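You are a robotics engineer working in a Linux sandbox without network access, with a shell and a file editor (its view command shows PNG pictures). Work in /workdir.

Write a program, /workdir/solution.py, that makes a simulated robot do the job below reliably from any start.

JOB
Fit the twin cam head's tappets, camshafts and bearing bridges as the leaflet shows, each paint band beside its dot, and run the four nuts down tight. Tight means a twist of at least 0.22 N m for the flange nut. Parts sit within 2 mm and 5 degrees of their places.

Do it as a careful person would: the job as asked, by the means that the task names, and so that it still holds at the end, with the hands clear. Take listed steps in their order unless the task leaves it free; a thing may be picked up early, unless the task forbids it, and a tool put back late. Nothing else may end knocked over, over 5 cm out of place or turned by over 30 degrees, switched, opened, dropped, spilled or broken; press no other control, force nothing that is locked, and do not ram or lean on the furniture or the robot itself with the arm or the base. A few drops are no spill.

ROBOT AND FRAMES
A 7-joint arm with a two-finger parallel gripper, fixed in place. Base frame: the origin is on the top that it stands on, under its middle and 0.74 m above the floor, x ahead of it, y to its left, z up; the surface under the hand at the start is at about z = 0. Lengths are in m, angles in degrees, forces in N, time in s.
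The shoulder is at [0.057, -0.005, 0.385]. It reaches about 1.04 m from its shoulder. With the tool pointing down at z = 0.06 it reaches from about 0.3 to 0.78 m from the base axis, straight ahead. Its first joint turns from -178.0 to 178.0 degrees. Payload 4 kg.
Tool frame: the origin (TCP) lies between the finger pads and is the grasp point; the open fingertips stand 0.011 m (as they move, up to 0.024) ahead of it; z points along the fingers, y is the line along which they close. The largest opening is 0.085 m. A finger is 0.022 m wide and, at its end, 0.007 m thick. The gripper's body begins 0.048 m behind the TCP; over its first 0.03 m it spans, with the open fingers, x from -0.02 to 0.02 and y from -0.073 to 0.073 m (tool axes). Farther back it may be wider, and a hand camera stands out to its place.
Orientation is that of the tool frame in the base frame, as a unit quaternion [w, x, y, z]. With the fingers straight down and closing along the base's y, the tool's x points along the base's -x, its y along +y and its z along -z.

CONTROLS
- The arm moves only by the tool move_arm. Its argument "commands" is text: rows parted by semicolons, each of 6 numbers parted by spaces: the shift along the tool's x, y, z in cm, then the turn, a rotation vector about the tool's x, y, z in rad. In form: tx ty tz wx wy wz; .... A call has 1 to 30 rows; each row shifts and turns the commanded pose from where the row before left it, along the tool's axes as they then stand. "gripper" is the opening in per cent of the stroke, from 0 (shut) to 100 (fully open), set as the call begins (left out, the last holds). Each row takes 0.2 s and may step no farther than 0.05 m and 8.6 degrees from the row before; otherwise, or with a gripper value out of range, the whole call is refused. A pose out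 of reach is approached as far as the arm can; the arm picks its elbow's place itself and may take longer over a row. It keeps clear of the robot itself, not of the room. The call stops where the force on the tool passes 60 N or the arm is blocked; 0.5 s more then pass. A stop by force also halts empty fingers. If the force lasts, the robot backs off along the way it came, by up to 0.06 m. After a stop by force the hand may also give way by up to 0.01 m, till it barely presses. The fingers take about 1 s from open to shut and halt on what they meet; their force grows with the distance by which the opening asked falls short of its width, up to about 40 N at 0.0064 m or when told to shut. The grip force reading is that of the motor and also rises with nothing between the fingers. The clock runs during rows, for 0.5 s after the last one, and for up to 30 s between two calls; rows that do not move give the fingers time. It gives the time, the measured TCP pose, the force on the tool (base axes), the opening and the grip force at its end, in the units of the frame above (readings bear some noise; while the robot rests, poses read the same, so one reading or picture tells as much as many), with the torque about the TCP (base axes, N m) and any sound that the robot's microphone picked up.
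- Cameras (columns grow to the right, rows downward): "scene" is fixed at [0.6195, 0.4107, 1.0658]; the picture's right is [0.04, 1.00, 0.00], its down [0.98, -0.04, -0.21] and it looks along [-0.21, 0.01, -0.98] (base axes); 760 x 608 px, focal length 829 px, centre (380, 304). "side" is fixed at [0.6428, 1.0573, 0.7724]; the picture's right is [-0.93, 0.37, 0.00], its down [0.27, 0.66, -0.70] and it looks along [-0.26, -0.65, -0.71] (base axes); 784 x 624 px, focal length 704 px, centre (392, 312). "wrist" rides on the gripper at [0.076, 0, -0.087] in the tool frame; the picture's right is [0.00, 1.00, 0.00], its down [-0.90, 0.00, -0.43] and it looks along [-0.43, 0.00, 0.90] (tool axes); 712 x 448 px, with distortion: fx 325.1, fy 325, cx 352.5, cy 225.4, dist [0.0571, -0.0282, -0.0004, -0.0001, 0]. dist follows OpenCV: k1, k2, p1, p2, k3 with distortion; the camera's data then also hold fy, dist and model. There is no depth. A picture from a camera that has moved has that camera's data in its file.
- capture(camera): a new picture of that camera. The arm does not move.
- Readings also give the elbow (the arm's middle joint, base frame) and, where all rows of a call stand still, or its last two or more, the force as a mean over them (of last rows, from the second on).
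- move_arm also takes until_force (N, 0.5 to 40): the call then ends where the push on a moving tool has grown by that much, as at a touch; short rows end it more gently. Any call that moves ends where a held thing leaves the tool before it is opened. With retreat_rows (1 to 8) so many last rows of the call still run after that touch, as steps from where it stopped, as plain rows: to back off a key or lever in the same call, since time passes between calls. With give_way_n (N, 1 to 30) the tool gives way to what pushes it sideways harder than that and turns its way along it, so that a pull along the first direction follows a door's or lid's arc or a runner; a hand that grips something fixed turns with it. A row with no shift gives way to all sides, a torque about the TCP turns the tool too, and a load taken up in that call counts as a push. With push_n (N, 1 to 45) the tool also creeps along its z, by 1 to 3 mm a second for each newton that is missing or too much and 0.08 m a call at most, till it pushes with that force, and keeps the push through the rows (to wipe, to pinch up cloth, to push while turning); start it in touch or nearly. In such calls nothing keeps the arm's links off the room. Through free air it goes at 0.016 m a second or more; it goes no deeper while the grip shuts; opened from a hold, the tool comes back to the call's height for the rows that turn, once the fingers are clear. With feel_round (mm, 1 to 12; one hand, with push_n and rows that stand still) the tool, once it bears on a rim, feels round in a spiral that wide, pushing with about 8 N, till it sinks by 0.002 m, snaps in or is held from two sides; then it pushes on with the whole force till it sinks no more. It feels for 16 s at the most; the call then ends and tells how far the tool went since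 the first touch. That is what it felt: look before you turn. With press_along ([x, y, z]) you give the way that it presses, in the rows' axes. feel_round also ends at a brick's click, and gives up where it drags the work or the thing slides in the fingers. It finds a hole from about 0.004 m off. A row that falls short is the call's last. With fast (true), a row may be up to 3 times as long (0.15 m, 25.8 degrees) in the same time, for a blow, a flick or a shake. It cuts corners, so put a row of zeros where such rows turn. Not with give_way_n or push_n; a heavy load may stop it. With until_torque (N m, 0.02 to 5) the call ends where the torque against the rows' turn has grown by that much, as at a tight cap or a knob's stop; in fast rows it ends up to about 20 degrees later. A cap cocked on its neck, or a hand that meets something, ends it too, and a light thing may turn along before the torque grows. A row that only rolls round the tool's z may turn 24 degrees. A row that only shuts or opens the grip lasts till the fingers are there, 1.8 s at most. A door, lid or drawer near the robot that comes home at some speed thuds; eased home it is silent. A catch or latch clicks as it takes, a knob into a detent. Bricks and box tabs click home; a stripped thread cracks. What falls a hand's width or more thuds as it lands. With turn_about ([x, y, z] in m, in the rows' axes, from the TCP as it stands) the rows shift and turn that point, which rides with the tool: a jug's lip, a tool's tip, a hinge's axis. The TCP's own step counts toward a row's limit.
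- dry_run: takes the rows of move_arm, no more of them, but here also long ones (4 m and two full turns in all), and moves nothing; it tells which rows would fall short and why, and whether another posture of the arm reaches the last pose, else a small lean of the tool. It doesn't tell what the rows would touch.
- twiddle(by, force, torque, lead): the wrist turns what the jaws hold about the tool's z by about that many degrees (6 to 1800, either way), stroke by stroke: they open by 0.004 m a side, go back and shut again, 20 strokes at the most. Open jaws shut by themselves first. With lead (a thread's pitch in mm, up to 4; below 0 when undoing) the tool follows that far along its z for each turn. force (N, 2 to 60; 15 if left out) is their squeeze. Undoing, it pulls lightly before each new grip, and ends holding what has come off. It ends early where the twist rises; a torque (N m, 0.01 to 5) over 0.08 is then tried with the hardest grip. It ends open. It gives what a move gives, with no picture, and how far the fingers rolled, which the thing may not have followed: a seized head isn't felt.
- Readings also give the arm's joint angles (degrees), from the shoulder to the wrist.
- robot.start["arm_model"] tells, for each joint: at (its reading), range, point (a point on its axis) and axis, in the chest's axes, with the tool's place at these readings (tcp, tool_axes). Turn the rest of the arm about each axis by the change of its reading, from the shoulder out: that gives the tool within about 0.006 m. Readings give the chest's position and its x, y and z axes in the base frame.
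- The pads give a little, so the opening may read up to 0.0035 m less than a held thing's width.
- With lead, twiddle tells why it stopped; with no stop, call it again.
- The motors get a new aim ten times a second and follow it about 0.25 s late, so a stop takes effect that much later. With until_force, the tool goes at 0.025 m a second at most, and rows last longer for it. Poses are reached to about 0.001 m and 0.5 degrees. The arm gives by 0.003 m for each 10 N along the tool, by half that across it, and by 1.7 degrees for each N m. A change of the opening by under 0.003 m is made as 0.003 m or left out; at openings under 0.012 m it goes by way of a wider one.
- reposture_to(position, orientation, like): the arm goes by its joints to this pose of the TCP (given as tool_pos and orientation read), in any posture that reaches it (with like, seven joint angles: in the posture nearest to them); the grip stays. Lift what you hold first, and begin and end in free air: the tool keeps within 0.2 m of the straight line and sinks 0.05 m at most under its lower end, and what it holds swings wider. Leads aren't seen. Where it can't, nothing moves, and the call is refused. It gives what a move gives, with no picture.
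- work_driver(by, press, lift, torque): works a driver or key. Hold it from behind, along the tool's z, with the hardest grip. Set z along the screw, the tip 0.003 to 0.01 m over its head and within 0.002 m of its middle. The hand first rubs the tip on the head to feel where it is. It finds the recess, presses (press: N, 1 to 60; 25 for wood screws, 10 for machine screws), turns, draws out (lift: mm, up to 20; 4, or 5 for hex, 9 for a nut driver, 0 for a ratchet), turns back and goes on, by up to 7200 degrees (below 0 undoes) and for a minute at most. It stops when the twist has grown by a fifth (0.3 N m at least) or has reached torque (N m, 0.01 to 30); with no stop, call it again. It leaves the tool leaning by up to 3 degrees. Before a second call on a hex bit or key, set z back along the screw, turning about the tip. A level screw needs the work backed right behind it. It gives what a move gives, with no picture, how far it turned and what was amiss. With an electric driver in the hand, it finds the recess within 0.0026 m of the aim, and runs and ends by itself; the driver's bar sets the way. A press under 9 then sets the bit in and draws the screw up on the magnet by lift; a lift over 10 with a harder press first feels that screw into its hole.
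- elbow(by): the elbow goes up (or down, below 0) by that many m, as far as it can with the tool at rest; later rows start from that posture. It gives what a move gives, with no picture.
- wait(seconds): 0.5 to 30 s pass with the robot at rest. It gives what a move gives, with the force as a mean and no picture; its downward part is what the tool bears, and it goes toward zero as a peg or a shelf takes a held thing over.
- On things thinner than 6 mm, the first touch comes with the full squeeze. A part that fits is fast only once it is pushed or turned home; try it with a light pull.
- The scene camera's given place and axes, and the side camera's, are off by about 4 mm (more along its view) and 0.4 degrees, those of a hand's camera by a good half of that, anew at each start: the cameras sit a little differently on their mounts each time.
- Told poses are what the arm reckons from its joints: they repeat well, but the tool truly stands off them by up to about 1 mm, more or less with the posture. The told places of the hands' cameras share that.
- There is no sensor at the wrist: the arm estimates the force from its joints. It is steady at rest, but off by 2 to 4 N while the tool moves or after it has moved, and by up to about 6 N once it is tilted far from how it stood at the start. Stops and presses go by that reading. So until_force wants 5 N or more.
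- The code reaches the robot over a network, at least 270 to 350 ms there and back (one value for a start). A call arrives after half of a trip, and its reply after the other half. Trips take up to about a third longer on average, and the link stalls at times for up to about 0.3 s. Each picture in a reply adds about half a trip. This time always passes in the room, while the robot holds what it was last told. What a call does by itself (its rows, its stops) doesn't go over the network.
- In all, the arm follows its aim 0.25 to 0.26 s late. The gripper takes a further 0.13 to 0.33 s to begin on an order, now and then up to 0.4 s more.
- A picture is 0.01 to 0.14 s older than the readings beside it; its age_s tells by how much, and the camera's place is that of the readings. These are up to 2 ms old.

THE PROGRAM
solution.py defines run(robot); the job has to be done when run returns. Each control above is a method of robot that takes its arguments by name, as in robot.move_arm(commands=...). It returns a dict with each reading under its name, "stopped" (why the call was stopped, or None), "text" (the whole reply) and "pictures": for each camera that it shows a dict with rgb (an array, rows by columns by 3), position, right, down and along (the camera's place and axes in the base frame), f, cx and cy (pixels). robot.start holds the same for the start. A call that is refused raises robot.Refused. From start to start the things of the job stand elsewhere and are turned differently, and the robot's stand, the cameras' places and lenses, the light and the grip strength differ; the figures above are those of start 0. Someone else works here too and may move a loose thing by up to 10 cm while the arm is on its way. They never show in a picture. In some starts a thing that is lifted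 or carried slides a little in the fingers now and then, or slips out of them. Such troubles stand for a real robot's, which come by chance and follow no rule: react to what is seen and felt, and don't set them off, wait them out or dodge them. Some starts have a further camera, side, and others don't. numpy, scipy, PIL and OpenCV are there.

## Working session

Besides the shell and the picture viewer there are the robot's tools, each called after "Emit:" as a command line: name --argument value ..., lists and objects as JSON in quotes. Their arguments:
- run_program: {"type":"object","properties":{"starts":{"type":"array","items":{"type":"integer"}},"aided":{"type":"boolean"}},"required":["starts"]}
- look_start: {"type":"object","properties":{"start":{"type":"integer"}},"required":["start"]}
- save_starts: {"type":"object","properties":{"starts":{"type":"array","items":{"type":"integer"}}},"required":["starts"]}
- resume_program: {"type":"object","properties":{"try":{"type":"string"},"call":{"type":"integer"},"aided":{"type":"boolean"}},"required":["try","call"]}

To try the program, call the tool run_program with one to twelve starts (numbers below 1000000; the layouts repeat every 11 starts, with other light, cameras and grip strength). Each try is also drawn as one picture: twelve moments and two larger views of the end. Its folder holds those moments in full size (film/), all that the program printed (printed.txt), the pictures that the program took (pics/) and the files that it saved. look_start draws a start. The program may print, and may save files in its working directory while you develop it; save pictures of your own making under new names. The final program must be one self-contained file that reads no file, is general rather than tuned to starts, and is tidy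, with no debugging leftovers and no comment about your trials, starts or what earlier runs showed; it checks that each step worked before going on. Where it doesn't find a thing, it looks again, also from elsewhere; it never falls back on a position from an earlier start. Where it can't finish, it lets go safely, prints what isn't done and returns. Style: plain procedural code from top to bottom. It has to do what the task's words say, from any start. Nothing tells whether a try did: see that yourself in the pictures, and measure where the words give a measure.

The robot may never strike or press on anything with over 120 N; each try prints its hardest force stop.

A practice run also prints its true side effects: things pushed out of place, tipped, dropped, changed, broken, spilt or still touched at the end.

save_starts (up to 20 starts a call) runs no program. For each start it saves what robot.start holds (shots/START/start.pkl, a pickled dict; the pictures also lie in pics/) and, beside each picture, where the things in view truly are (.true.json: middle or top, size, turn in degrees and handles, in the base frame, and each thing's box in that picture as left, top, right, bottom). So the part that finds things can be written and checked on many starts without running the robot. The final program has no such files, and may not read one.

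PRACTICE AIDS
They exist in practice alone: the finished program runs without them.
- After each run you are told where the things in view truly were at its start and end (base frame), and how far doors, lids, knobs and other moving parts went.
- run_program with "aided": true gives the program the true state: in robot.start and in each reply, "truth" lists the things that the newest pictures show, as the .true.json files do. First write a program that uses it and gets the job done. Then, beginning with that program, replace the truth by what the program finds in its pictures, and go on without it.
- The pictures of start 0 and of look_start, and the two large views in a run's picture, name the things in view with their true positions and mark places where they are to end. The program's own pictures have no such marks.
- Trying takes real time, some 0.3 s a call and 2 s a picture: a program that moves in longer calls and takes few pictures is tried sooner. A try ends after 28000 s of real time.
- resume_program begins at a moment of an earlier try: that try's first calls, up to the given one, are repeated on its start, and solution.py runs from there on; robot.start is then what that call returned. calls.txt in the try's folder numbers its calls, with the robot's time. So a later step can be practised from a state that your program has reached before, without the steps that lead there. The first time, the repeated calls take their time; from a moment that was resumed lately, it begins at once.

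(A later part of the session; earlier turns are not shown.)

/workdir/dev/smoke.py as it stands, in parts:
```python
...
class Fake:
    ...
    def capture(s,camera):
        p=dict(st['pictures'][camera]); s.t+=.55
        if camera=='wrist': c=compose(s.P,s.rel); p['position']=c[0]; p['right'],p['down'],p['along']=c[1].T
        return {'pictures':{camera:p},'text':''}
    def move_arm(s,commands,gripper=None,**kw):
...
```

```bash
cd /workdir && show(){ echo "=== $1 nut $2"; awk -v k=$2 '/> run_down/{c++} c==k{print} /< run_down/&&c==k{exit}' runs/$1/log.txt | grep "#" | sed -E 's/^ +//; s/e\[[^]]*\] //; s/l\[[^]]*\]//' | cut -c1-150 | tail -${3:-14}; }; show 039_start103 1 12; show 037_start73 1 20; grep -E "^(33[6-9]|34[0-9]|35[0-9]|36[0-4]) " runs/037_start73/calls.txt | tr '\n' ';'; echo;  grep -E "^(33[0-9]|34[0-9]) " runs/039_start103/calls.txt | tr '\n' ';'; cat dev/tail.py | head -80
```

```text
=== 039_start103 nut 1
#376 t678.1 23r <[312.  439.1 130.9] y-110.0 > F[ 0.2  0.9 -0.3] T0.04 g12.9/43 j7 -132 until_torque=0.22 
#377 t680.3 1r <[312.1 439.4 131.1] y-110.0 > F[ 1.4  1.9 -0.6] T-0.16 g21.3/0 j7 -132 gap=0.021 
#378 t685.5 21r <[312.  439.5 137.4] y-169.6 > F[ 0.   0.7 -1.3] T0.08 g21.3/0 j7 98  
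#379 pic wrist settle[-0.3  0.1  0.3]
#380 t687.3 1r <[312.6 439.7 131.1] y-167.5 > F[0.9 0.9 1.4] T0.03 g21.3/0 j7 100  
#381 t688.9 1r <[312.7 439.3 131.4] y-167.5 > F[ 0.9 -0.1  1.4] T0.04 g12.9/43 j7 99 gap=0 
#382 t690.9 22r <[312.  438.9 130.7] y153.7 > F[0.4 1.1 1.7] T-0.29 g13.3/43 j7 70 until_torque=0.22 stopped in row 5: the torque grew by the amount a
#383 t692.2 2r <[312.  438.9 130.7] y150.8 > F[0.4 2.2 0.6] T0.33 g13.3/43 j7 67  
#384 t693.5 2r <[311.8 439.  130.7] y147.0 > F[-2.4  0.   3.4] T0.35 g13.7/43 j7 64  
#385 t694.8 2r <[312.2 438.7 130.7] y142.8 > F[-2.   0.   0.2] T0.27 g14.1/43 j7 61  
#386 t696.4 1r <[312.3 438.7 130.7] y142.2 > F[0.1 0.5 0. ] T-0.02 g20.5/0 j7 61 gap=0.021 
#387 t697.6 2r <[312.7 438.3 166.2] y142.2 > F[ 0.   0.6 -0.6] T-0.09 g20.5/0 j7 62  
=== 037_start73 nut 1
#342 t620.4 21r <[244.  433.5 137.3] y-162.8 > F[-0.2 -1.2  0.5] T-0.16 g21.1/0 j7 95  
#343 pic wrist settle[-0.3  0.2  0. ]
#344 t622.2 1r <[244.4 433.4 131.4] y-162.6 > F[ 0.4 -0.4  1.9] T0.02 g21.1/0 j7 95  
#345 t623.8 1r <[244.7 433.8 131.7] y-162.6 > F[ 0.1 -0.2  2.7] T0.02 g12.8/27 j7 95 gap=0 
#346 t629.5 22r <[243.9 434.2 130.1] y-103.1 > F[-2.2 -2.3 -0.2] T-0.10 g12.8/26 j7 -133 until_torque=0.22 
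#347 t631.0 1r <[244.8 434.5 131.1] y-103.1 > F[-1.5 -0.7 -0.4] T-0.01 g21.1/0 j7 -133 gap=0.021 
#348 t636.1 21r <[244.2 434.3 136.2] y-162.8 > F[-0.7 -0.3  0.2] T-0.02 g21.1/0 j7 95  
#349 pic wrist settle[ 0.2 -0.  -0. ]
#350 t637.8 1r <[244.  433.6 130.5] y-163.1 tilt180 to0> F[-0.8  0.1  0.3] T0.05 g21.1/0 j7 95  
#351 t639.3 1r <[244.3 433.5 131. ] y-163.1 > F[-0.8  0.   0.9] T0.06 g12.8/26 j7 95 gap=0 
#352 t645.8 22r <[244.  433.6 130.4] y-102.6 > F[-2.4 -1.1  0.7] T0.10 g14.4/26 j7 -131 until_torque=0.22 
#353 t647.2 1r <[244.  433.6 130.4] y-103.1 > F[0.1 0.1 2. ] T-0.01 g21.1/0 j7 -132 gap=0.021 
#354 t652.4 21r <[244.7 433.4 135.8] y-162.9 > F[ 0.2 -0.1 -0.5] T-0.22 g21.1/0 j7 96  
#355 pic wrist settle[-0.  -0.2  0.1]
#356 t654.5 3r <[244.3 433.7 130. ] y-146.8 > F[-1.2 -1.9  0.5] T-0.11 g21.1/0 j7 108  
#357 t656.0 1r <[244.2 433.9 131. ] y-146.9 > F[-1.  -1.1  0.7] T-0.15 g13.1/27 j7 108 gap=0 
#358 t659.2 12r <[245.8 434.3 128. ] y-164.3 > F[-0.6 -3.3 12.8] T0.16 g14.4/27 j7 94 push_n=25 
#359 t661.3 6r <[245.8 434.2 128.4] y-164.4 > F[1.4 0.1 1.3] T0.11 g14.4/27 j7 94 push_n=3 
#360 t662.7 1r <[244.1 434.  128.1] y-164.3 > F[ 1.6 -0.6  2.5] T-0.08 g20.3/0 j7 94 gap=0.021 
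#361 t664.0 2r <[245.3 433.3 162.4] y-164.4 tilt180 to0> F[-1.4  0.7  0.1] T-0.19 g20.8/0 j7 96  
336 603.7 s move_arm;337 604.1 s capture;338 605.4 s move_arm;339 607.6 s move_arm;340 613.8 s move_arm;341 615.2 s move_arm;342 620.4 s move_arm;343 620.8 s capture;344 622.2 s move_arm;345 623.8 s move_arm;346 629.5 s move_arm;347 631.0 s move_arm;348 636.1 s move_arm;349 636.5 s capture;350 637.8 s move_arm;351 639.3 s move_arm;352 645.8 s move_arm;353 647.2 s move_arm;354 652.4 s move_arm;355 652.8 s capture;356 654.5 s move_arm;357 656.0 s move_arm;358 659.2 s move_arm;359 661.3 s move_arm;360 662.7 s move_arm;361 664.0 s move_arm;362 664.4 s dry_run;363 664.7 s dry_run;364 667.8 s move_arm;
330 568.2 s move_arm;331 569.7 s move_arm;332 575.0 s move_arm;333 575.4 s capture;334 576.8 s move_arm;335 578.5 s move_arm;336 584.3 s move_arm;337 585.7 s move_arm;338 591.2 s move_arm;339 591.6 s capture;340 593.0 s move_arm;341 594.6 s move_arm;342 600.0 s move_arm;343 601.8 s move_arm;344 607.1 s move_arm;345 607.4 s capture;346 608.9 s move_arm;347 610.4 s move_arm;348 615.7 s move_arm;349 617.5 s move_arm;

# ================================================================ development only
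import pickle, time, traceback, warnings, sys
warnings.simplefilter('ignore')
np.set_printoptions(precision=1, suppress=True, linewidth=220)
DEV = SimpleNamespace(t0=time.time(), limit=4500, log=None, n=0, pic=0, clock=0, depth=0, replay=False)
def log(*a):
    print('  ' * DEV.depth + ' '.join(str(x) for x in a), file=DEV.log, flush=True)
def show(v):
    if isinstance(v, tuple) and len(v) == 2 and isinstance(v[1], np.ndarray) and v[1].shape == (3, 3):
        if -0.999999 < v[1][2, 2] < -0.55:
            y, l = yaw_and_lean(v[1]); return '<%s y%.1f l%s>' % (v[0] * 1000, y / DEG, l / DEG)
        if v[1][2, 2] < 0.9999: return '<%s y%.1f tilt%.0f to%.0f>' % (v[0] * 1000, heading(v[1][:, 0]) / DEG, tilt_of(v[1]) / DEG, heading(v[1][:, 2]) / DEG)
        return '<%s y%.1f>' % (v[0] * 1000, heading(v[1][:, 0]) / DEG)
    if isinstance(v, SimpleNamespace):
        if hasattr(v, 'share'):
            return '{%s %s n%d s%.2f m%.2f d%s %s}' % (v.kind, show(v.pose), v.count, v.share, v.match, v.shift[:3] * 1000, v.shift[3:] / DEG)
        if hasattr(v, 'image'): return 'pic%s' % getattr(v, 'n', '?')
        return '{' + ' '.join('%s=%s' % (k, show(x)) for k, x in vars(v).items()) + '}'
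    if isinstance(v, np.ndarray): return str(v * 1000)
    if isinstance(v, (float, np.floating)): return '%.4g' % v
    if isinstance(v, dict): return '..'
    if isinstance(v, list): return '[' + ' '.join(show(x) for x in v[:4]) + ']'
    return str(v)
class Spy:
    def __init__(self, robot):
        self.robot = robot; self.start = robot.start; self.Refused = robot.Refused
        self.f = open('replies.pkl', 'wb') if not DEV.replay else None
        self.keep('start', {}, robot.start)
    def keep(self, name, kw, r):
        if self.f:
            q = dict(r); q['pictures'] = {k: dict(p, rgb=cv2.imencode('.png', p['rgb'], [cv2.IMWRITE_PNG_COMPRESSION, 1])[1]) for k, p in (r.get('pictures') or {}).items()}
            pickle.dump((name, kw, q), self.f); self.f.flush()
    def __getattr__(self, name):
        def call(**kw):
            if time.time() - DEV.t0 > DEV.limit: raise TimeoutError('development time limit')
            r = getattr(self.robot, name)(**kw); DEV.n += 1
            self.keep(name, kw, r)
            if name == 'dry_run':
                if 'every row is in reach' not in r['text']: log('#%d dry' % DEV.n, r['text'][:90].replace('\n', ' '))
                return r
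            if name == 'capture': DEV.pic += 1
            else: DEV.clock = r['clock']; DEV.last = r
            return r
        return call
_follow = follow
def follow(poses, **kw):
    out = _follow(poses, **kw); r = DEV.last
    skip = ('chest', 'elbow', 'orientation', 'joint', 'clock', 'tool_pos', 'wrist_force', 'torque', 'finger_gap', 'gripper_force', 'mean force')
    log('#%d t%.1f %dr %s e%s F%s T%.2f g%.1f/%.0f j7 %.0f' % (DEV.n, r['clock'], len(poses), show(arm.pose), (arm.pose[0] - poses[-1][0]) * 1000, vec(*r['wrist_force']), r['torque'][2], arm.gap * 1000, r['gripper_force'], arm.joints[6] / DEG),
        ' '.join('%s=%s' % (k, show(v)) for k, v in kw.items() if k != 'touching'), ' ; '.join(l[:110] for l in r['text'].split('\n') if not l.startswith(skip)))
    return out
_snapshot = snapshot
def snapshot(name='wrist'):
    before = arm.pose
    cam = _snapshot(name); cam.n = DEV.n
    log('#%d pic %s settle%s e%s' % (DEV.n, name, (arm.pose[0] - before[0]) * 1000, (arm.pose[0] - arm.aim[0]) * 1000))
    if not DEV.replay:
        pickle.dump((DEV.n, {k: ([c.n for c in v] if k == 'before' else v) for k, v in vars(world).items()}, {k: v for k, v in vars(arm).items() if k not in ('robot', 'reply')}), DEV.states); DEV.states.flush()
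    return cam
_lift = lift_elbow
def lift_elbow():
    n, p, e = DEV.n, arm.pose, vec(*arm.reply['elbow']); _lift()
    if DEV.n > n: log('#%d elbow' % DEV.n, e * 1000, '->', vec(*arm.reply['elbow']) * 1000, 'tool moved', (arm.pose[0] - p[0]) * 1000, 'j7 %.0f' % (arm.joints[6] / DEG), DEV.last['text'][-100:].replace('\n', ' '))
_unflip = unflip_wrist
def unflip_wrist():
    n, q = DEV.n, arm.joints; _unflip()
    if DEV.n > n: log('#%d UNFLIP' % DEV.n, q / DEG, '->', arm.joints / DEG)
def traced(name, enter=True):
    f = globals()[name]
    def g(*a, **kw):
        caller = sys._getframe(1).f_code.co_name
        if name == 'fit' and caller in ('<listcomp>', 'parts_in', 'head_in', 'pulled_in'): return f(*a, **kw)
        if enter: log('>', name, *[show(x) for x in a]); DEV.depth += 1
        try: out = f(*a, **kw)
        finally: DEV.depth -= enter
        if name in ('parts_in', 'driver_in') and not out: return out
        log('<', name, caller if name == 'fit' else '', show(out))
        return out
```

```bash
cd /workdir && mkdir -p w/probe && cat > w/probe/head.py <<'E'
import numpy as np
from scipy.spatial.transform import Rotation
D=np.pi/180
def yaw(r):
    w,x,y,z=r['orientation']; a=Rotation.from_quat([x,y,z,w]).as_matrix(); return np.arctan2(a[1,0],a[0,0])/D
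def nut(robot,r0):
    r=robot.capture(camera='wrist'); p=np.array(r0['tool_pos'])
    T=r.get('truth') or []
    if isinstance(T,dict): T=T.get('things',[])
    n=[t for t in T if 'nut' in t['name'] and np.hypot(*(np.array(t['centre'])-p)[:2])<.02]
    h=[t for t in T if 'head' in t['name']]
    return (n[0]['yaw'] if n else None, n[0]['centre'][2] if n else None, h[0]['yaw'] if h else None)
def say(tag,r,extra=''):
    print('%-10s yaw %7.1f gap %.1f/%.0f T %.2f Fz %.1f z %.1f'%(tag,yaw(r),r['finger_gap']*1e3,r['gripper_force'],r['torque'][2],r['wrist_force'][2],r['tool_pos'][2]*1e3),extra,r['stopped'] or '',flush=True)
def roll(robot,deg,n=1,**kw):
    return robot.move_arm(commands='; '.join(['0 0 0 0 0 %.5f'%(deg*D/n)]*n),**kw)
def jaws(robot,g): return robot.move_arm(commands='0 0 0 0 0 0',gripper=100*g/85.2)
E
cat w/probe/head.py - > solution.py <<'E'
def run(robot):
    r=robot.start; say('start',r,nut(robot,r))
    r=roll(robot,14,2); say('roll',r,nut(robot,r))
    for k in range(30):
        r=roll(robot,1.5); say('step',r,nut(robot,r))
        if r['finger_gap']>.0146: break
    r=jaws(robot,21); say('open',r,nut(robot,r))
E
```

```text
(no output)
```

Emit:
resume_program --try "039_start103" --call 381 --aided true

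```text
start 103: the program ran to its end; ended at 744 s after 65 calls; force stops 0; side effects: none; picture: runs/040_start103/film.png
truly, at the start (base frame, m): twin cam head middle [0.338, 0.327, 0.058], turned -102.0 degrees; inlet tappet middle [0.708, 0.281, 0.017], turned -179.0 degrees; inlet tappet middle [0.658, 0.28, 0.017], turned -179.0 degrees; inlet tappet middle [0.608, 0.278, 0.017], turned -179.0 degrees; inlet tappet middle [0.558, 0.277, 0.017], turned -179.0 degrees; inlet camshaft middle [0.014, 0.28, 0.032], turned -172.0 degrees; exhaust tappet middle [0.706, 0.336, 0.017], turned -179.0 degrees; exhaust tappet middle [0.656, 0.335, 0.017], turned -179.0 degrees; exhaust tappet middle [0.606, 0.333, 0.017], turned -179.0 degrees; exhaust tappet middle [0.556, 0.332, 0.017], turned -179.0 degrees; exhaust camshaft middle [0.006, 0.335, 0.032], turned -172.0 degrees; bearing bridge middle [0.045, 0.381, 0.014], turned 98.0 degrees; bearing bridge middle [0.04, 0.415, 0.014], turned 98.0 degrees; flange nut middle [0.705, 0.391, 0.015], turned -179.0 degrees; flange nut middle [0.655, 0.39, 0.015], turned -179.0 degrees; flange nut middle [0.605, 0.388, 0.015], turned -179.0 degrees
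truly, at the end (base frame, m): twin cam head middle [0.337, 0.327, 0.058], turned -102.0 degrees; inlet tappet middle [0.349, 0.248, 0.058], turned -100.0 degrees; inlet tappet middle [0.357, 0.288, 0.058], turned -156.0 degrees; inlet tappet middle [0.372, 0.355, 0.058], turned -158.0 degrees; inlet tappet middle [0.38, 0.396, 0.058], turned -156.0 degrees; inlet camshaft middle [0.363, 0.315, 0.086], turned -102.0 degrees; exhaust tappet middle [0.294, 0.26, 0.058], turned 22.0 degrees; exhaust tappet middle [0.302, 0.3, 0.058], turned -115.0 degrees; exhaust tappet middle [0.317, 0.367, 0.058], turned -160.0 degrees; exhaust tappet middle [0.326, 0.407, 0.058], turned 81.0 degrees; exhaust camshaft middle [0.308, 0.327, 0.086], turned -102.0 degrees; bearing bridge middle [0.359, 0.428, 0.095], turned 78.0 degrees; bearing bridge middle [0.315, 0.227, 0.095], turned 78.0 degrees; flange nut middle [0.704, 0.39, 0.015], turned -179.0 degrees; flange nut middle [0.654, 0.389, 0.015], turned -179.0 degrees; flange nut middle [0.604, 0.388, 0.015], turned -178.0 degrees
0.02 Fz 1.4 z 131.8 (None, None, -102.0) 
step       yaw   177.3 gap 12.9/43 T 0.03 Fz 0.6 z 131.8 (None, None, -102.0) 
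step       yaw   175.6 gap 12.9/43 T -0.08 Fz 0.2 z 131.7 (None, None, -102.0) 
step       yaw   174.2 gap 12.9/43 T 0.10 Fz 1.7 z 131.8 (None, None, -102.0) 
step       yaw   172.7 gap 12.9/43 T -0.01 Fz 0.5 z 131.7 (None, None, -102.0) 
step       yaw   171.3 gap 12.9/43 T 0.07 Fz 0.0 z 131.6 (None, None, -102.0) 
step       yaw   169.6 gap 12.9/43 T 0.20 Fz -1.3 z 131.6 (None, None, -102.0) 
step       yaw   168.1 gap 12.9/43 T 0.06 Fz 1.6 z 131.6 (None, None, -102.0) 
step       yaw   166.8 gap 12.9/43 T 0.02 Fz 1.3 z 131.5 (None, None, -102.0) 
step       yaw   165.4 gap 12.9/43 T 0.20 Fz 1.1 z 131.4 (None, None, -102.0) 
step       yaw   164.0 gap 12.9/43 T 0.23 Fz 1.3 z 131.5 (None, None, -102.0) 
step       yaw   162.5 gap 12.9/42 T 0.12 Fz 0.4 z 131.4 (None, None, -102.0) 
step       yaw   161.0 gap 12.9/43 T 0.12 Fz 1.3 z 131.4 (None, None, -102.0) 
step       yaw   159.6 gap 12.9/43 T 0.14 Fz -0.3 z 131.1 (None, None, -102.0) 
step       yaw   157.9 gap 13.3/43 T 0.10 Fz -1.7 z 131.0 (None, None, -102.0) 
step       yaw   156.5 gap 13.3/43 T 0.26 Fz 0.1 z 131.0 (None, None, -102.0) 
step       yaw   155.0 gap 13.3/43 T 0.29 Fz 0.9 z 130.9 (None, None, -102.0) 
step       yaw   153.8 gap 13.3/43 T 0.21 Fz 1.6 z 130.8 (None, None, -102.0) 
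step       yaw   152.0 gap 13.3/43 T 0.14 Fz 1.5 z 130.9 (None, None, -102.0) 
step       yaw   150.7 gap 13.3/42 T 0.24 Fz 2.0 z 130.9 (None, None, -102.0) 
step       yaw   149.0 gap 13.3/42 T 0.49 Fz 0.8 z 130.9 (None, None, -102.0) 
step       yaw   147.7 gap 13.7/43 T 0.29 Fz 0.4 z 130.8 (None, None, -102.0) 
step       yaw   145.8 gap 13.7/43 T 0.33 Fz 0.4 z 130.8 (None, None, -102.0) 
step       yaw   144.8 gap 13.7/43 T 0.41 Fz 1.0 z 130.9 (None, None, -102.0) 
step       yaw   143.2 gap 13.7/43 T 0.26 Fz 0.7 z 130.9 (None, None, -102.0) 
step       yaw   141.5 gap 14.1/43 T 0.38 Fz 0.7 z 130.9 (None, None, -102.0) 
step       yaw   140.2 gap 14.1/43 T 0.45 Fz -0.3 z 130.9 (None, None, -102.0) 
step       yaw   138.5 gap 14.1/42 T 0.34 Fz -0.7 z 130.9 (None, None, -102.0) 
step       yaw   137.3 gap 14.1/43 T 0.29 Fz -0.4 z 130.9 (None, None, -102.0) 
step       yaw   135.6 gap 14.4/43 T 0.24 Fz 1.1 z 130.9 (None, None, -102.0) 
step       yaw   134.2 gap 14.4/43 T 0.38 Fz -0.1 z 131.0 (None, None, -102.0) 
open       yaw   133.5 gap 21.3/0 T 0.00 Fz -0.7 z 131.4 (None, None, -102.0)
```

```bash
cd /workdir && show(){ echo "=== $1 nut $2"; awk -v k=$2 '/> run_down/{c++} c==k{print} /< run_down/&&c==k{exit}' runs/$1/log.txt | grep "#" | sed -E 's/^ +//; s/e\[[^]]*\] //; s/l\[[^]]*\]//' | cut -c1-150 | tail -${3:-14}; }; show 039_start103 2 10; show 039_start103 3 10;  show 037_start73 2 18; show 037_start73 3 18
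```

```text
=== 039_start103 nut 2
#459 pic wrist settle[ 0.3 -0.2 -0.1]
#460 t855.3 1r <[404.7 419.7 130.9] y-179.3 > F[0.4 1.6 0.8] T-0.06 g21.3/0 j7 97  
#461 t856.8 1r <[404.7 419.7 131.2] y-179.3 > F[0.4 1.6 0.8] T-0.07 g12.9/43 j7 97 gap=0 
#462 t860.2 22r <[404.8 419.9 130.6] y35.3 > F[-1.2  1.7 -0.9] T-0.41 g13.3/43 j7 -15 until_torque=0.22 stopped in row 13: the torque grew by the amou
#463 t861.4 2r <[404.7 419.8 130.6] y32.7 > F[-2.5 -0.5  0.6] T0.21 g13.3/43 j7 -17  
#464 t862.7 2r <[404.7 419.8 130.6] y28.7 > F[0.6 0.8 0.1] T0.23 g13.3/43 j7 -20  
#465 t864.0 2r <[404.7 419.7 130.6] y24.7 > F[0.5 1.5 0.8] T0.37 g13.7/43 j7 -23  
#466 t865.3 2r <[404.8 419.7 130.6] y20.6 > F[0.9 0.7 1. ] T0.23 g14.1/43 j7 -26  
#467 t866.8 1r <[404.8 419.7 130.5] y19.9 > F[0.6 0.8 1.2] T-0.07 g20.9/0 j7 -27 gap=0.021 
#468 t868.2 2r <[404.4 419.6 166.6] y19.9 > F[ 0.   0.6 -2. ] T-0.03 g20.9/0 j7 -27  
=== 039_start103 nut 3
#529 t1009.1 21r <[269.2 238.  136.1] y178.6 > F[0.9 1.5 2. ] T-0.07 g21.3/0 j7 79  
#530 pic wrist settle[-0.1  0.  -0. ]
#531 t1010.8 1r <[268.8 238.  131.1] y179.0 > F[0.9 2.  1.8] T0.06 g21.3/0 j7 78  
#532 t1012.4 1r <[269.2 238.  131.5] y178.9 tilt180 to0> F[1.3 1.9 2.1] T0.06 g12.9/43 j7 78 gap=0 
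#533 t1015.0 22r <[268.6 237.9 131. ] y91.1 > F[0.3 3.5 0.9] T-0.30 g12.9/43 j7 17 until_torque=0.22 stopped in row 9: the torque grew by the amount a
#534 t1016.3 2r <[268.6 238.  131. ] y87.7 > F[0.3 3.7 0.7] T0.36 g13.3/43 j7 16  
#535 t1017.6 2r <[268.6 237.8 131. ] y83.9 > F[-0.2  1.9  1.4] T0.34 g13.7/42 j7 13  
#536 t1018.8 2r <[268.6 238.1 131. ] y79.9 > F[-0.4  0.8  2. ] T0.20 g14.1/43 j7 11  
#537 t1020.6 1r <[268.6 238.1 131. ] y79.2 > F[-1.   1.1  1.4] T-0.14 g20.9/0 j7 10 gap=0.021 
#538 t1022.0 2r <[268.1 237.3 166.1] y79.2 > F[1.  3.  0.4] T-0.06 g20.9/0 j7 13  
=== 037_start73 nut 2
#423 pic wrist settle[ 0.  -0.2  0.3]
#424 t807.5 1r <[335.3 405.9 130.9] y-174.0 tilt180 to0> F[-1.5 -0.5  1. ] T-0.09 g21.1/0 j7 96  
#425 t809.1 1r <[335.4 405.8 131. ] y-174.0 > F[-1.3 -0.4  1. ] T-0.09 g12.8/27 j7 96 gap=0 
#426 t810.8 21r <[335.2 405.3 131. ] y160.7 > F[-1.7 -0.8  2.1] T-0.11 g13.1/26 j7 78 until_torque=0.22 stopped in row 4: the torque grew by the amoun
#427 t812.0 2r <[335.3 405.2 131. ] y157.2 > F[-0.4 -1.5 -0.3] T0.13 g12.8/26 j7 75  
#428 t813.3 2r <[335.3 405.1 131. ] y153.3 > F[0.5 0.5 1.4] T0.19 g13.1/27 j7 72  
#429 t814.5 2r <[335.1 405.1 131. ] y149.5 > F[0.  0.  0.5] T0.27 g13.1/27 j7 69  
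#430 t815.8 2r <[335.2 404.8 131. ] y145.4 > F[-0.1 -0.7  1.1] T0.17 g13.6/27 j7 66  
#431 t817.0 2r <[335.  404.9 131. ] y141.2 > F[-0.6 -0.7  1.2] T0.22 g14.1/27 j7 62  
#432 t818.5 1r <[335.3 404.8 131. ] y140.8 > F[-1.  -0.9  1.8] T0.03 g21.1/0 j7 62 gap=0.021 
#433 t820.5 6r <[335.4 405.1 135.6] y-159.1 > F[-1.9 -1.3 -0.5] T-0.13 g21.1/0 j7 110  
#434 pic wrist settle[0. 0. 0.]
#435 t822.4 2r <[335.3 405.8 130.8] y-149.1 > F[-0.9 -1.9  1. ] T-0.04 g21.1/0 j7 118  
#436 t823.9 1r <[334.7 406.5 131.9] y-149.0 > F[-2.7  1.8  1.3] T-0.03 g13.1/27 j7 118 gap=0 
#437 t827.1 12r <[337.  406.8 128.5] y-166.6 > F[-2.4 -4.5 22.4] T-0.10 g14.7/26 j7 103 push_n=25 
#438 t829.2 6r <[337.  406.8 128.6] y-166.7 > F[-0.7  2.6  3. ] T-0.13 g14.7/27 j7 103 push_n=3 
#439 t831.1 1r <[337.  406.7 128.5] y-166.6 > F[-2.   0.3  0.4] T-0.18 g20.8/0 j7 103 gap=0.021 
#440 t832.3 2r <[335.4 406.  162.2] y-167.1 > F[-0.7 -0.5 -1.8] T-0.12 g20.8/0 j7 105  
=== 037_start73 nut 3
#498 t961.7 1r <[182.4 237.8 132.6] y-165.6 > F[-1.7 -1.2  1.2] T-0.04 g21.1/0 j7 71  
#499 t963.4 1r <[182.5 237.9 132.7] y-165.6 > F[-1.5 -0.8  1. ] T-0.06 g12.8/27 j7 71 gap=0 
#500 t968.6 22r <[181.9 238.4 131.7] y-106.8 > F[-3.9  1.1 -0.4] T-0.16 g12.8/27 j7 -110 until_torque=0.22 
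#501 t970.1 1r <[182.7 238.3 131.5] y-107.0 > F[-1.5 -1.4 -0.1] T-0.19 g21.1/0 j7 -111 gap=0.021 
#502 t975.1 21r <[182.7 237.5 136.8] y-167.1 > F[-1.8 -0.6 -0.8] T0.05 g21.1/0 j7 71  
#503 pic wrist settle[ 0.1 -0.2  0.2]
#504 t976.9 1r <[181.9 237.4 131.5] y-166.1 > F[-1.5 -0.1  1.5] T0.02 g21.1/0 j7 71  
#505 t978.3 1r <[182.  238.2 131.7] y-166.1 > F[-0.5  0.2  1. ] T0.01 g12.8/27 j7 71 gap=0 
#506 t984.5 22r <[182.  238.6 131.1] y-107.7 > F[-2.5 -0.3  0.1] T-0.38 g14.1/27 j7 -112 until_torque=0.22 
#507 t985.9 1r <[182.1 238.7 131. ] y-107.1 > F[-1.5 -0.8  0. ] T-0.21 g20.8/0 j7 -111 gap=0.021 
#508 t991.0 21r <[182.7 238.2 135.2] y-167.1 tilt180 to0> F[-1.8  0.8  0.3] T-0.09 g20.8/0 j7 71  
#509 pic wrist settle[ 0.2 -0.1 -0.2]
#510 t992.9 2r <[182.6 238.1 130.5] y-176.8 > F[-0.9 -0.9 -0.5] T-0.06 g20.8/0 j7 63  
#511 t994.4 1r <[182.8 237.9 131.6] y-176.6 > F[ 0.2 -0.2  0.3] T-0.08 g13.1/26 j7 63 gap=0 
#512 t997.7 12r <[183.  237.4 128.5] y165.6 > F[-1.7 -2.3 24.4] T0.13 g14.7/26 j7 48 push_n=25 
#513 t999.8 6r <[182.8 237.6 128.8] y165.5 > F[-1.3 -1.3  1.9] T0.05 g14.7/27 j7 49 push_n=3 
#514 t1001.2 1r <[182.6 237.7 127.4] y165.5 > F[-2.   0.4  0.6] T-0.03 g20.8/0 j7 48 gap=0.021 
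#515 t1002.5 2r <[182.7 238.2 163. ] y165.5 > F[-1.2 -0.1 -0.7] T-0.01 g20.8/0 j7 58  
```

```bash
cd /workdir && cat w/probe/head.py - > solution.py <<'E'
def run(robot):
    r=robot.start; say('start',r,nut(robot,r))
    r=roll(robot,110,10); say('roll',r,nut(robot,r))
    for k in range(50):
        r=roll(robot,1.5); say('step',r,nut(robot,r))
        if r['finger_gap']>.0143: break
    r=jaws(robot,21); say('open',r,nut(robot,r))
    r=robot.capture(camera='wrist'); print([t for t in r['truth'] if 'nut' in t['name']])
E
```

```text
(no output)
```

Emit:
resume_program --try "039_start103" --call 461 --aided true

```text
start 103: the program ran to its end; ended at 924 s after 80 calls; force stops 0; side effects: none; picture: runs/041_start103/film.png
truly, at the start (base frame, m): twin cam head middle [0.338, 0.327, 0.058], turned -102.0 degrees; inlet tappet middle [0.708, 0.281, 0.017], turned -179.0 degrees; inlet tappet middle [0.658, 0.28, 0.017], turned -179.0 degrees; inlet tappet middle [0.608, 0.278, 0.017], turned -179.0 degrees; inlet tappet middle [0.558, 0.277, 0.017], turned -179.0 degrees; inlet camshaft middle [0.014, 0.28, 0.032], turned -172.0 degrees; exhaust tappet middle [0.706, 0.336, 0.017], turned -179.0 degrees; exhaust tappet middle [0.656, 0.335, 0.017], turned -179.0 degrees; exhaust tappet middle [0.606, 0.333, 0.017], turned -179.0 degrees; exhaust tappet middle [0.556, 0.332, 0.017], turned -179.0 degrees; exhaust camshaft middle [0.006, 0.335, 0.032], turned -172.0 degrees; bearing bridge middle [0.045, 0.381, 0.014], turned 98.0 degrees; bearing bridge middle [0.04, 0.415, 0.014], turned 98.0 degrees; flange nut middle [0.705, 0.391, 0.015], turned -179.0 degrees; flange nut middle [0.655, 0.39, 0.015], turned -179.0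 degrees; flange nut middle [0.605, 0.388, 0.015], turned -179.0 degrees
truly, at the end (base frame, m): twin cam head middle [0.337, 0.328, 0.058], turned -102.0 degrees; inlet tappet middle [0.349, 0.248, 0.058], turned -100.0 degrees; inlet tappet middle [0.357, 0.288, 0.058], turned -156.0 degrees; inlet tappet middle [0.372, 0.356, 0.058], turned -158.0 degrees; inlet tappet middle [0.38, 0.396, 0.058], turned -156.0 degrees; inlet camshaft middle [0.363, 0.315, 0.086], turned -102.0 degrees; exhaust tappet middle [0.294, 0.26, 0.058], turned 22.0 degrees; exhaust tappet middle [0.302, 0.3, 0.058], turned -115.0 degrees; exhaust tappet middle [0.317, 0.367, 0.058], turned -159.0 degrees; exhaust tappet middle [0.326, 0.408, 0.058], turned 81.0 degrees; exhaust camshaft middle [0.308, 0.327, 0.086], turned -102.0 degrees; bearing bridge middle [0.359, 0.429, 0.095], turned 78.0 degrees; bearing bridge middle [0.315, 0.227, 0.095], turned 78.0 degrees; flange nut middle [0.704, 0.39, 0.015], turned -179.0 degrees; flange nut middle [0.654, 0.389, 0.015], turned -179.0 degrees; flange nut middle [0.405, 0.419, 0.108], turned 178.0 degrees
, 0.108, -102.0) 
step       yaw    50.1 gap 12.9/42 T 0.04 Fz 0.4 z 131.3 (-160.0, 0.108, -102.0) 
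step       yaw    48.3 gap 12.9/43 T 0.03 Fz 0.0 z 131.3 (-161.0, 0.108, -102.0) 
step       yaw    47.2 gap 12.9/43 T 0.14 Fz -0.6 z 131.3 (-162.0, 0.108, -102.0) 
step       yaw    45.6 gap 12.9/42 T 0.16 Fz 0.3 z 131.3 (-164.0, 0.108, -102.0) 
step       yaw    44.0 gap 13.3/42 T 0.21 Fz 0.3 z 131.3 (-166.0, 0.108, -102.0) 
step       yaw    42.6 gap 13.3/43 T 0.10 Fz 0.1 z 131.3 (-167.0, 0.108, -102.0) 
step       yaw    41.2 gap 13.3/42 T 0.02 Fz -0.4 z 131.4 (-168.0, 0.108, -102.0) 
step       yaw    39.8 gap 13.3/43 T 0.10 Fz -0.4 z 131.4 (-169.0, 0.108, -102.0) 
step       yaw    38.3 gap 13.3/43 T -0.02 Fz -1.6 z 131.4 (-171.0, 0.108, -102.0) 
step       yaw    37.0 gap 13.3/42 T 0.07 Fz -1.3 z 131.4 (-172.0, 0.108, -102.0) 
step       yaw    35.3 gap 13.3/43 T 0.05 Fz -1.1 z 131.4 (-173.0, 0.108, -102.0) 
step       yaw    34.0 gap 13.3/43 T 0.27 Fz 0.6 z 131.4 (-174.0, 0.108, -102.0) 
step       yaw    32.5 gap 13.3/43 T 0.18 Fz 1.8 z 131.5 (-175.0, 0.108, -102.0) 
step       yaw    31.2 gap 13.3/42 T 0.29 Fz 2.0 z 131.5 (-176.0, 0.108, -102.0) 
step       yaw    29.5 gap 13.3/43 T 0.28 Fz 1.8 z 131.5 (-177.0, 0.108, -102.0) 
step       yaw    27.9 gap 13.7/43 T 0.30 Fz 1.9 z 131.5 (-178.0, 0.108, -102.0) 
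step       yaw    26.7 gap 13.7/43 T 0.34 Fz 2.0 z 131.5 (-179.0, 0.108, -102.0) 
step       yaw    25.1 gap 13.7/43 T 0.29 Fz 1.7 z 131.6 (-180.0, 0.108, -102.0) 
step       yaw    23.3 gap 13.7/42 T 0.29 Fz 2.1 z 131.6 (-180.0, 0.108, -102.0) 
step       yaw    22.3 gap 14.1/43 T 0.31 Fz 1.8 z 131.6 (180.0, 0.108, -102.0) 
step       yaw    20.5 gap 14.1/43 T 0.41 Fz 1.8 z 131.6 (179.0, 0.108, -102.0) 
step       yaw    18.8 gap 14.1/43 T 0.45 Fz 0.6 z 131.6 (179.0, 0.108, -102.0) 
step       yaw    17.7 gap 14.1/43 T 0.39 Fz 1.0 z 131.6 (179.0, 0.108, -102.0) 
step       yaw    15.9 gap 14.4/42 T 0.33 Fz 2.2 z 131.7 (178.0, 0.108, -102.0) 
open       yaw    15.1 gap 20.9/0 T -0.03 Fz 1.1 z 132.6 (178.0, 0.108, -102.0) 
[{'name': 'flange nut', 'centre': [0.704, 0.39, 0.015], 'size': [0.017, 0.017, 0.008], 'yaw': -179.0, 'tilt': 0, 'foot_top_z': [0.011, 0.019]}, {'name': 'flange nut', 'centre': [0.654, 0.389, 0.015], 'size': [0.017, 0.017, 0.008], 'yaw': -179.0, 'tilt': 0, 'foot_top_z': [0.011, 0.019]}, {'name': 'flange nut', 'centre': [0.405, 0.419, 0.108], 'size': [0.017, 0.017, 0.008], 'yaw': 178.0, 'tilt': 0, 'foot_top_z': [0.104, 0.112]}]
```

```bash
cd /workdir && cat runs/041_start103/printed.txt
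```

```text
start      yaw  -179.3 gap 12.9/43 T -0.07 Fz 0.8 z 131.7 (-29.0, 0.109, -102.0) 
roll       yaw    70.7 gap 12.9/42 T -0.04 Fz -1.0 z 131.3 (-139.0, 0.108, -102.0) 
step       yaw    69.2 gap 12.9/43 T -0.10 Fz -0.2 z 131.3 (-141.0, 0.108, -102.0) 
step       yaw    67.8 gap 12.9/43 T -0.06 Fz 0.2 z 131.3 (-142.0, 0.108, -102.0) 
step       yaw    66.4 gap 12.9/43 T -0.01 Fz -0.4 z 131.3 (-144.0, 0.108, -102.0) 
step       yaw    64.9 gap 12.9/43 T -0.07 Fz -0.3 z 131.3 (-145.0, 0.108, -102.0) 
step       yaw    63.4 gap 12.9/43 T 0.02 Fz -1.0 z 131.3 (-146.0, 0.108, -102.0) 
step       yaw    61.8 gap 12.9/43 T 0.07 Fz -0.5 z 131.3 (-148.0, 0.108, -102.0) 
step       yaw    60.3 gap 12.9/43 T 0.08 Fz 0.3 z 131.3 (-150.0, 0.108, -102.0) 
step       yaw    59.0 gap 12.9/43 T 0.02 Fz 0.1 z 131.3 (-151.0, 0.108, -102.0) 
step       yaw    57.4 gap 12.9/43 T -0.01 Fz 0.2 z 131.3 (-152.0, 0.108, -102.0) 
step       yaw    55.9 gap 12.9/43 T 0.04 Fz 0.8 z 131.3 (-154.0, 0.108, -102.0) 
step       yaw    54.4 gap 12.9/42 T 0.13 Fz 1.2 z 131.3 (-155.0, 0.108, -102.0) 
step       yaw    52.9 gap 12.9/43 T 0.08 Fz 0.8 z 131.3 (-157.0, 0.108, -102.0) 
step       yaw    51.4 gap 12.9/43 T 0.05 Fz 0.7 z 131.3 (-158.0, 0.108, -102.0) 
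step       yaw    50.1 gap 12.9/42 T 0.04 Fz 0.4 z 131.3 (-160.0, 0.108, -102.0) 
step       yaw    48.3 gap 12.9/43 T 0.03 Fz 0.0 z 131.3 (-161.0, 0.108, -102.0) 
step       yaw    47.2 gap 12.9/43 T 0.14 Fz -0.6 z 131.3 (-162.0, 0.108, -102.0) 
step       yaw    45.6 gap 12.9/42 T 0.16 Fz 0.3 z 131.3 (-164.0, 0.108, -102.0) 
step       yaw    44.0 gap 13.3/42 T 0.21 Fz 0.3 z 131.3 (-166.0, 0.108, -102.0) 
step       yaw    42.6 gap 13.3/43 T 0.10 Fz 0.1 z 131.3 (-167.0, 0.108, -102.0) 
step       yaw    41.2 gap 13.3/42 T 0.02 Fz -0.4 z 131.4 (-168.0, 0.108, -102.0) 
step       yaw    39.8 gap 13.3/43 T 0.10 Fz -0.4 z 131.4 (-169.0, 0.108, -102.0) 
step       yaw    38.3 gap 13.3/43 T -0.02 Fz -1.6 z 131.4 (-171.0, 0.108, -102.0) 
step       yaw    37.0 gap 13.3/42 T 0.07 Fz -1.3 z 131.4 (-172.0, 0.108, -102.0) 
step       yaw    35.3 gap 13.3/43 T 0.05 Fz -1.1 z 131.4 (-173.0, 0.108, -102.0) 
step       yaw    34.0 gap 13.3/43 T 0.27 Fz 0.6 z 131.4 (-174.0, 0.108, -102.0) 
step       yaw    32.5 gap 13.3/43 T 0.18 Fz 1.8 z 131.5 (-175.0, 0.108, -102.0) 
step       yaw    31.2 gap 13.3/42 T 0.29 Fz 2.0 z 131.5 (-176.0, 0.108, -102.0) 
step       yaw    29.5 gap 13.3/43 T 0.28 Fz 1.8 z 131.5 (-177.0, 0.108, -102.0) 
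step       yaw    27.9 gap 13.7/43 T 0.30 Fz 1.9 z 131.5 (-178.0, 0.108, -102.0) 
step       yaw    26.7 gap 13.7/43 T 0.34 Fz 2.0 z 131.5 (-179.0, 0.108, -102.0) 
step       yaw    25.1 gap 13.7/43 T 0.29 Fz 1.7 z 131.6 (-180.0, 0.108, -102.0) 
step       yaw    23.3 gap 13.7/42 T 0.29 Fz 2.1 z 131.6 (-180.0, 0.108, -102.0) 
step       yaw    22.3 gap 14.1/43 T 0.31 Fz 1.8 z 131.6 (180.0, 0.108, -102.0) 
step       yaw    20.5 gap 14.1/43 T 0.41 Fz 1.8 z 131.6 (179.0, 0.108, -102.0) 
step       yaw    18.8 gap 14.1/43 T 0.45 Fz 0.6 z 131.6 (179.0, 0.108, -102.0) 
step       yaw    17.7 gap 14.1/43 T 0.39 Fz 1.0 z 131.6 (179.0, 0.108, -102.0) 
step       yaw    15.9 gap 14.4/42 T 0.33 Fz 2.2 z 131.7 (178.0, 0.108, -102.0) 
open       yaw    15.1 gap 20.9/0 T -0.03 Fz 1.1 z 132.6 (178.0, 0.108, -102.0) 
[{'name': 'flange nut', 'centre': [0.704, 0.39, 0.015], 'size': [0.017, 0.017, 0.008], 'yaw': -179.0, 'tilt': 0, 'foot_top_z': [0.011, 0.019]}, {'name': 'flange nut', 'centre': [0.654, 0.389, 0.015], 'size': [0.017, 0.017, 0.008], 'yaw': -179.0, 'tilt': 0, 'foot_top_z': [0.011, 0.019]}, {'name': 'flange nut', 'centre': [0.405, 0.419, 0.108], 'size': [0.017, 0.017, 0.008], 'yaw': 178.0, 'tilt': 0, 'foot_top_z': [0.104, 0.112]}]
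```

```bash
cd /workdir && cat >> w/probe/head.py <<'E'
def wrap(a,p): return (a+p/2)%p-p/2
def past(robot,r):
    n,z,h=nut(robot,r); return (h-n)%30 if n is not None else None
def text(r): return ' ; '.join(l[:200] for l in r['text'].split('\n') if not l.startswith(('chest','elbow','orientation','joint','clock','tool_pos','wrist_force','torque','finger_gap','gripper_force','mean force')))
def regrip(robot,home,off,dz=0.0):
    """open, go back to the home position, square to the flats, shut"""
    r=jaws(robot,21); n,z,h=nut(robot,r)
    want=home[1]+wrap(n+off-home[1],60)
    d=wrap(yaw(r)-want,360); k=int(abs(d)/20)+1
    r=roll(robot,d,k)
    w,x,y,z=r['orientation']; a=Rotation.from_quat([x,y,z,w]).as_matrix()
    s=a.T@(home[0]+[0,0,dz]-np.array(r['tool_pos']))*100
    r=robot.move_arm(commands='%.3f %.3f %.3f 0 0 0'%tuple(s))
    return jaws(robot,0)
def undo(robot,home,off):
    r=regrip(robot,home,off); r=roll(robot,-30,2); say('undone',r,nut(robot,r)); return r
E
cat w/probe/head.py - > solution.py <<'E'
def run(robot):
    r=robot.start; n=nut(robot,r); say('start',r,n); off=wrap(yaw(r)-n[0],60)
    r=roll(robot,110,10); home=(np.array(r['tool_pos']),yaw(r)+30)
    for tq in (0.15,0.22,0.22,0.30,0.22,0.5):
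        r=regrip(robot,home,off)
        r=robot.twiddle(by=90,force=60,torque=tq,lead=1.25); say('tw %.2f'%tq,r,nut(robot,r)); print('   ',text(r))
        undo(robot,home,off)
E
```

```text
(no output)
```

Emit:
resume_program --try "039_start103" --call 461 --aided true

```text
start 103: the program ran to its end; ended at 1022 s after 86 calls; force stops 0; side effects: cam nut is still touched; picture: runs/042_start103/film.png
truly, at the start (base frame, m): twin cam head middle [0.338, 0.327, 0.058], turned -102.0 degrees; inlet tappet middle [0.708, 0.281, 0.017], turned -179.0 degrees; inlet tappet middle [0.658, 0.28, 0.017], turned -179.0 degrees; inlet tappet middle [0.608, 0.278, 0.017], turned -179.0 degrees; inlet tappet middle [0.558, 0.277, 0.017], turned -179.0 degrees; inlet camshaft middle [0.014, 0.28, 0.032], turned -172.0 degrees; exhaust tappet middle [0.706, 0.336, 0.017], turned -179.0 degrees; exhaust tappet middle [0.656, 0.335, 0.017], turned -179.0 degrees; exhaust tappet middle [0.606, 0.333, 0.017], turned -179.0 degrees; exhaust tappet middle [0.556, 0.332, 0.017], turned -179.0 degrees; exhaust camshaft middle [0.006, 0.335, 0.032], turned -172.0 degrees; bearing bridge middle [0.045, 0.381, 0.014], turned 98.0 degrees; bearing bridge middle [0.04, 0.415, 0.014], turned 98.0 degrees; flange nut middle [0.705, 0.391, 0.015], turned -179.0 degrees; flange nut middle [0.655, 0.39, 0.015], turned -179.0 degrees; flange nut middle [0.605, 0.388, 0.015], turned -179.0 degrees
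truly, at the end (base frame, m): twin cam head middle [0.337, 0.328, 0.058], turned -102.0 degrees; inlet tappet middle [0.348, 0.249, 0.058], turned -99.0 degrees; inlet tappet middle [0.357, 0.289, 0.058], turned -156.0 degrees; inlet tappet middle [0.371, 0.356, 0.058], turned -158.0 degrees; inlet tappet middle [0.379, 0.396, 0.058], turned -156.0 degrees; inlet camshaft middle [0.363, 0.316, 0.086], turned -102.0 degrees; exhaust tappet middle [0.294, 0.26, 0.058], turned 22.0 degrees; exhaust tappet middle [0.302, 0.3, 0.058], turned -115.0 degrees; exhaust tappet middle [0.316, 0.367, 0.058], turned -159.0 degrees; exhaust tappet middle [0.325, 0.408, 0.058], turned 81.0 degrees; exhaust camshaft middle [0.308, 0.327, 0.086], turned -102.0 degrees; bearing bridge middle [0.358, 0.429, 0.095], turned 78.0 degrees; bearing bridge middle [0.315, 0.228, 0.095], turned 78.0 degrees; flange nut middle [0.704, 0.39, 0.015], turned -179.0 degrees; flange nut middle [0.654, 0.389, 0.015], turned -179.0 degrees; flange nut middle [0.404, 0.419, 0.108], turned -153.0 degrees
start      yaw  -179.3 gap 12.9/43 T -0.07 Fz 0.8 z 131.7 (-29.0, 0.109, -102.0) 
tw 0.15    yaw   104.9 gap 20.1/0 T -0.12 Fz 0.3 z 131.2 (-165.0, 0.108, -102.0) the twist at the wrist rose to the torque asked for
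    fingers rolled: 22.0 ; strokes: 2 ; stopped: the twist at the wrist rose to the torque asked for
undone     yaw   135.0 gap 12.9/43 T -0.02 Fz -0.1 z 131.2 (-135.0, 0.108, -102.0) 
tw 0.22    yaw    39.2 gap 20.1/0 T -0.08 Fz 1.0 z 131.6 (-171.0, 0.108, -102.0) the twist at the wrist rose to the torque asked for
    fingers rolled: 22.0 ; strokes: 2 ; stopped: the twist at the wrist rose to the torque asked for
undone     yaw   128.3 gap 13.3/43 T -0.05 Fz 0.8 z 131.4 (-143.0, 0.108, -102.0) 
tw 0.22    yaw    98.3 gap 20.1/0 T -0.14 Fz 0.2 z 131.2 (-172.0, 0.108, -102.0) the twist at the wrist rose to the torque asked for
    fingers rolled: 22.0 ; strokes: 2 ; stopped: the twist at the wrist rose to the torque asked for
undone     yaw   127.8 gap 13.3/43 T -0.12 Fz -0.4 z 131.1 (-143.0, 0.108, -102.0) 
tw 0.30    yaw    93.8 gap 20.1/0 T -0.05 Fz 0.8 z 131.6 (-176.0, 0.108, -102.0) the twist at the wrist rose to the torque asked for
    fingers rolled: 21.0 ; strokes: 2 ; stopped: the twist at the wrist rose to the torque asked for
undone     yaw   123.9 gap 13.3/42 T -0.18 Fz 0.4 z 131.6 (-147.0, 0.108, -102.0) 
tw 0.22    yaw    95.7 gap 20.1/0 T -0.12 Fz -1.2 z 131.2 (-175.0, 0.108, -102.0) the twist at the wrist rose to the torque asked for
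    fingers rolled: 22.0 ; strokes: 2 ; stopped: the twist at the wrist rose to the torque asked for
undone     yaw   124.6 gap 13.3/43 T 0.05 Fz 2.1 z 131.3 (-147.0, 0.108, -102.0) 
tw 0.50    yaw    32.8 gap 20.5/0 T -0.15 Fz 0.1 z 131.3 (-180.0, 0.108, -102.0) 
    fingers rolled: 90.0 ; strokes: 2
undone     yaw   119.6 gap 13.3/43 T -0.20 Fz 0.6 z 131.2 (-153.0, 0.108, -102.0)
```

```bash
cd /workdir && cat runs/042_start103/printed.txt
```

```text
start      yaw  -179.3 gap 12.9/43 T -0.07 Fz 0.8 z 131.7 (-29.0, 0.109, -102.0) 
tw 0.15    yaw   104.9 gap 20.1/0 T -0.12 Fz 0.3 z 131.2 (-165.0, 0.108, -102.0) the twist at the wrist rose to the torque asked for
    fingers rolled: 22.0 ; strokes: 2 ; stopped: the twist at the wrist rose to the torque asked for
undone     yaw   135.0 gap 12.9/43 T -0.02 Fz -0.1 z 131.2 (-135.0, 0.108, -102.0) 
tw 0.22    yaw    39.2 gap 20.1/0 T -0.08 Fz 1.0 z 131.6 (-171.0, 0.108, -102.0) the twist at the wrist rose to the torque asked for
    fingers rolled: 22.0 ; strokes: 2 ; stopped: the twist at the wrist rose to the torque asked for
undone     yaw   128.3 gap 13.3/43 T -0.05 Fz 0.8 z 131.4 (-143.0, 0.108, -102.0) 
tw 0.22    yaw    98.3 gap 20.1/0 T -0.14 Fz 0.2 z 131.2 (-172.0, 0.108, -102.0) the twist at the wrist rose to the torque asked for
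    fingers rolled: 22.0 ; strokes: 2 ; stopped: the twist at the wrist rose to the torque asked for
undone     yaw   127.8 gap 13.3/43 T -0.12 Fz -0.4 z 131.1 (-143.0, 0.108, -102.0) 
tw 0.30    yaw    93.8 gap 20.1/0 T -0.05 Fz 0.8 z 131.6 (-176.0, 0.108, -102.0) the twist at the wrist rose to the torque asked for
    fingers rolled: 21.0 ; strokes: 2 ; stopped: the twist at the wrist rose to the torque asked for
undone     yaw   123.9 gap 13.3/42 T -0.18 Fz 0.4 z 131.6 (-147.0, 0.108, -102.0) 
tw 0.22    yaw    95.7 gap 20.1/0 T -0.12 Fz -1.2 z 131.2 (-175.0, 0.108, -102.0) the twist at the wrist rose to the torque asked for
    fingers rolled: 22.0 ; strokes: 2 ; stopped: the twist at the wrist rose to the torque asked for
undone     yaw   124.6 gap 13.3/43 T 0.05 Fz 2.1 z 131.3 (-147.0, 0.108, -102.0) 
tw 0.50    yaw    32.8 gap 20.5/0 T -0.15 Fz 0.1 z 131.3 (-180.0, 0.108, -102.0) 
    fingers rolled: 90.0 ; strokes: 2
undone     yaw   119.6 gap 13.3/43 T -0.20 Fz 0.6 z 131.2 (-153.0, 0.108, -102.0) 
```

```bash
cd /workdir && cat w/probe/head.py - > solution.py <<'E'
def run(robot):
    r=robot.start; n=nut(robot,r); say('start',r,n); off=wrap(yaw(r)-n[0],60)
    home=(np.array(r['tool_pos']),yaw(r))
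    def done(tag,r):
        say(tag,r,past(robot,r))
    def slow():
        for k in range(20):
            r=roll(robot,4)
            if r['finger_gap']>.0139: break
        return r
    done('slow',slow())
    for k in range(3):
        regrip(robot,home,off); done('again',slow())
    undo(robot,home,off); regrip(robot,home,off)
    done('24/row',roll(robot,71,3))
    for k in range(2):
        regrip(robot,home,off); done('again 24',roll(robot,23.5,1))
    undo(robot,home,off); regrip(robot,home,off)
    try:
        done('fast',roll(robot,71,1,fast=True))
        for k in range(2):
            regrip(robot,home,off); done('again fast',roll(robot,60,1,fast=True))
    except robot.Refused as e: print(e)
    undo(robot,home,off); regrip(robot,home,off)
    r=robot.twiddle(by=90,force=60,torque=.3,lead=1.25); done('twiddle',r); print(text(r))
    undo(robot,home,off); regrip(robot,home,off); done('slow',slow())
    for dz in (-.001,-.002,-.003):
        r=regrip(robot,home,off,dz); say('flange',r)
        done('flange',roll(robot,20,5))
    jaws(robot,21)
E
```

```text
(no output)
```

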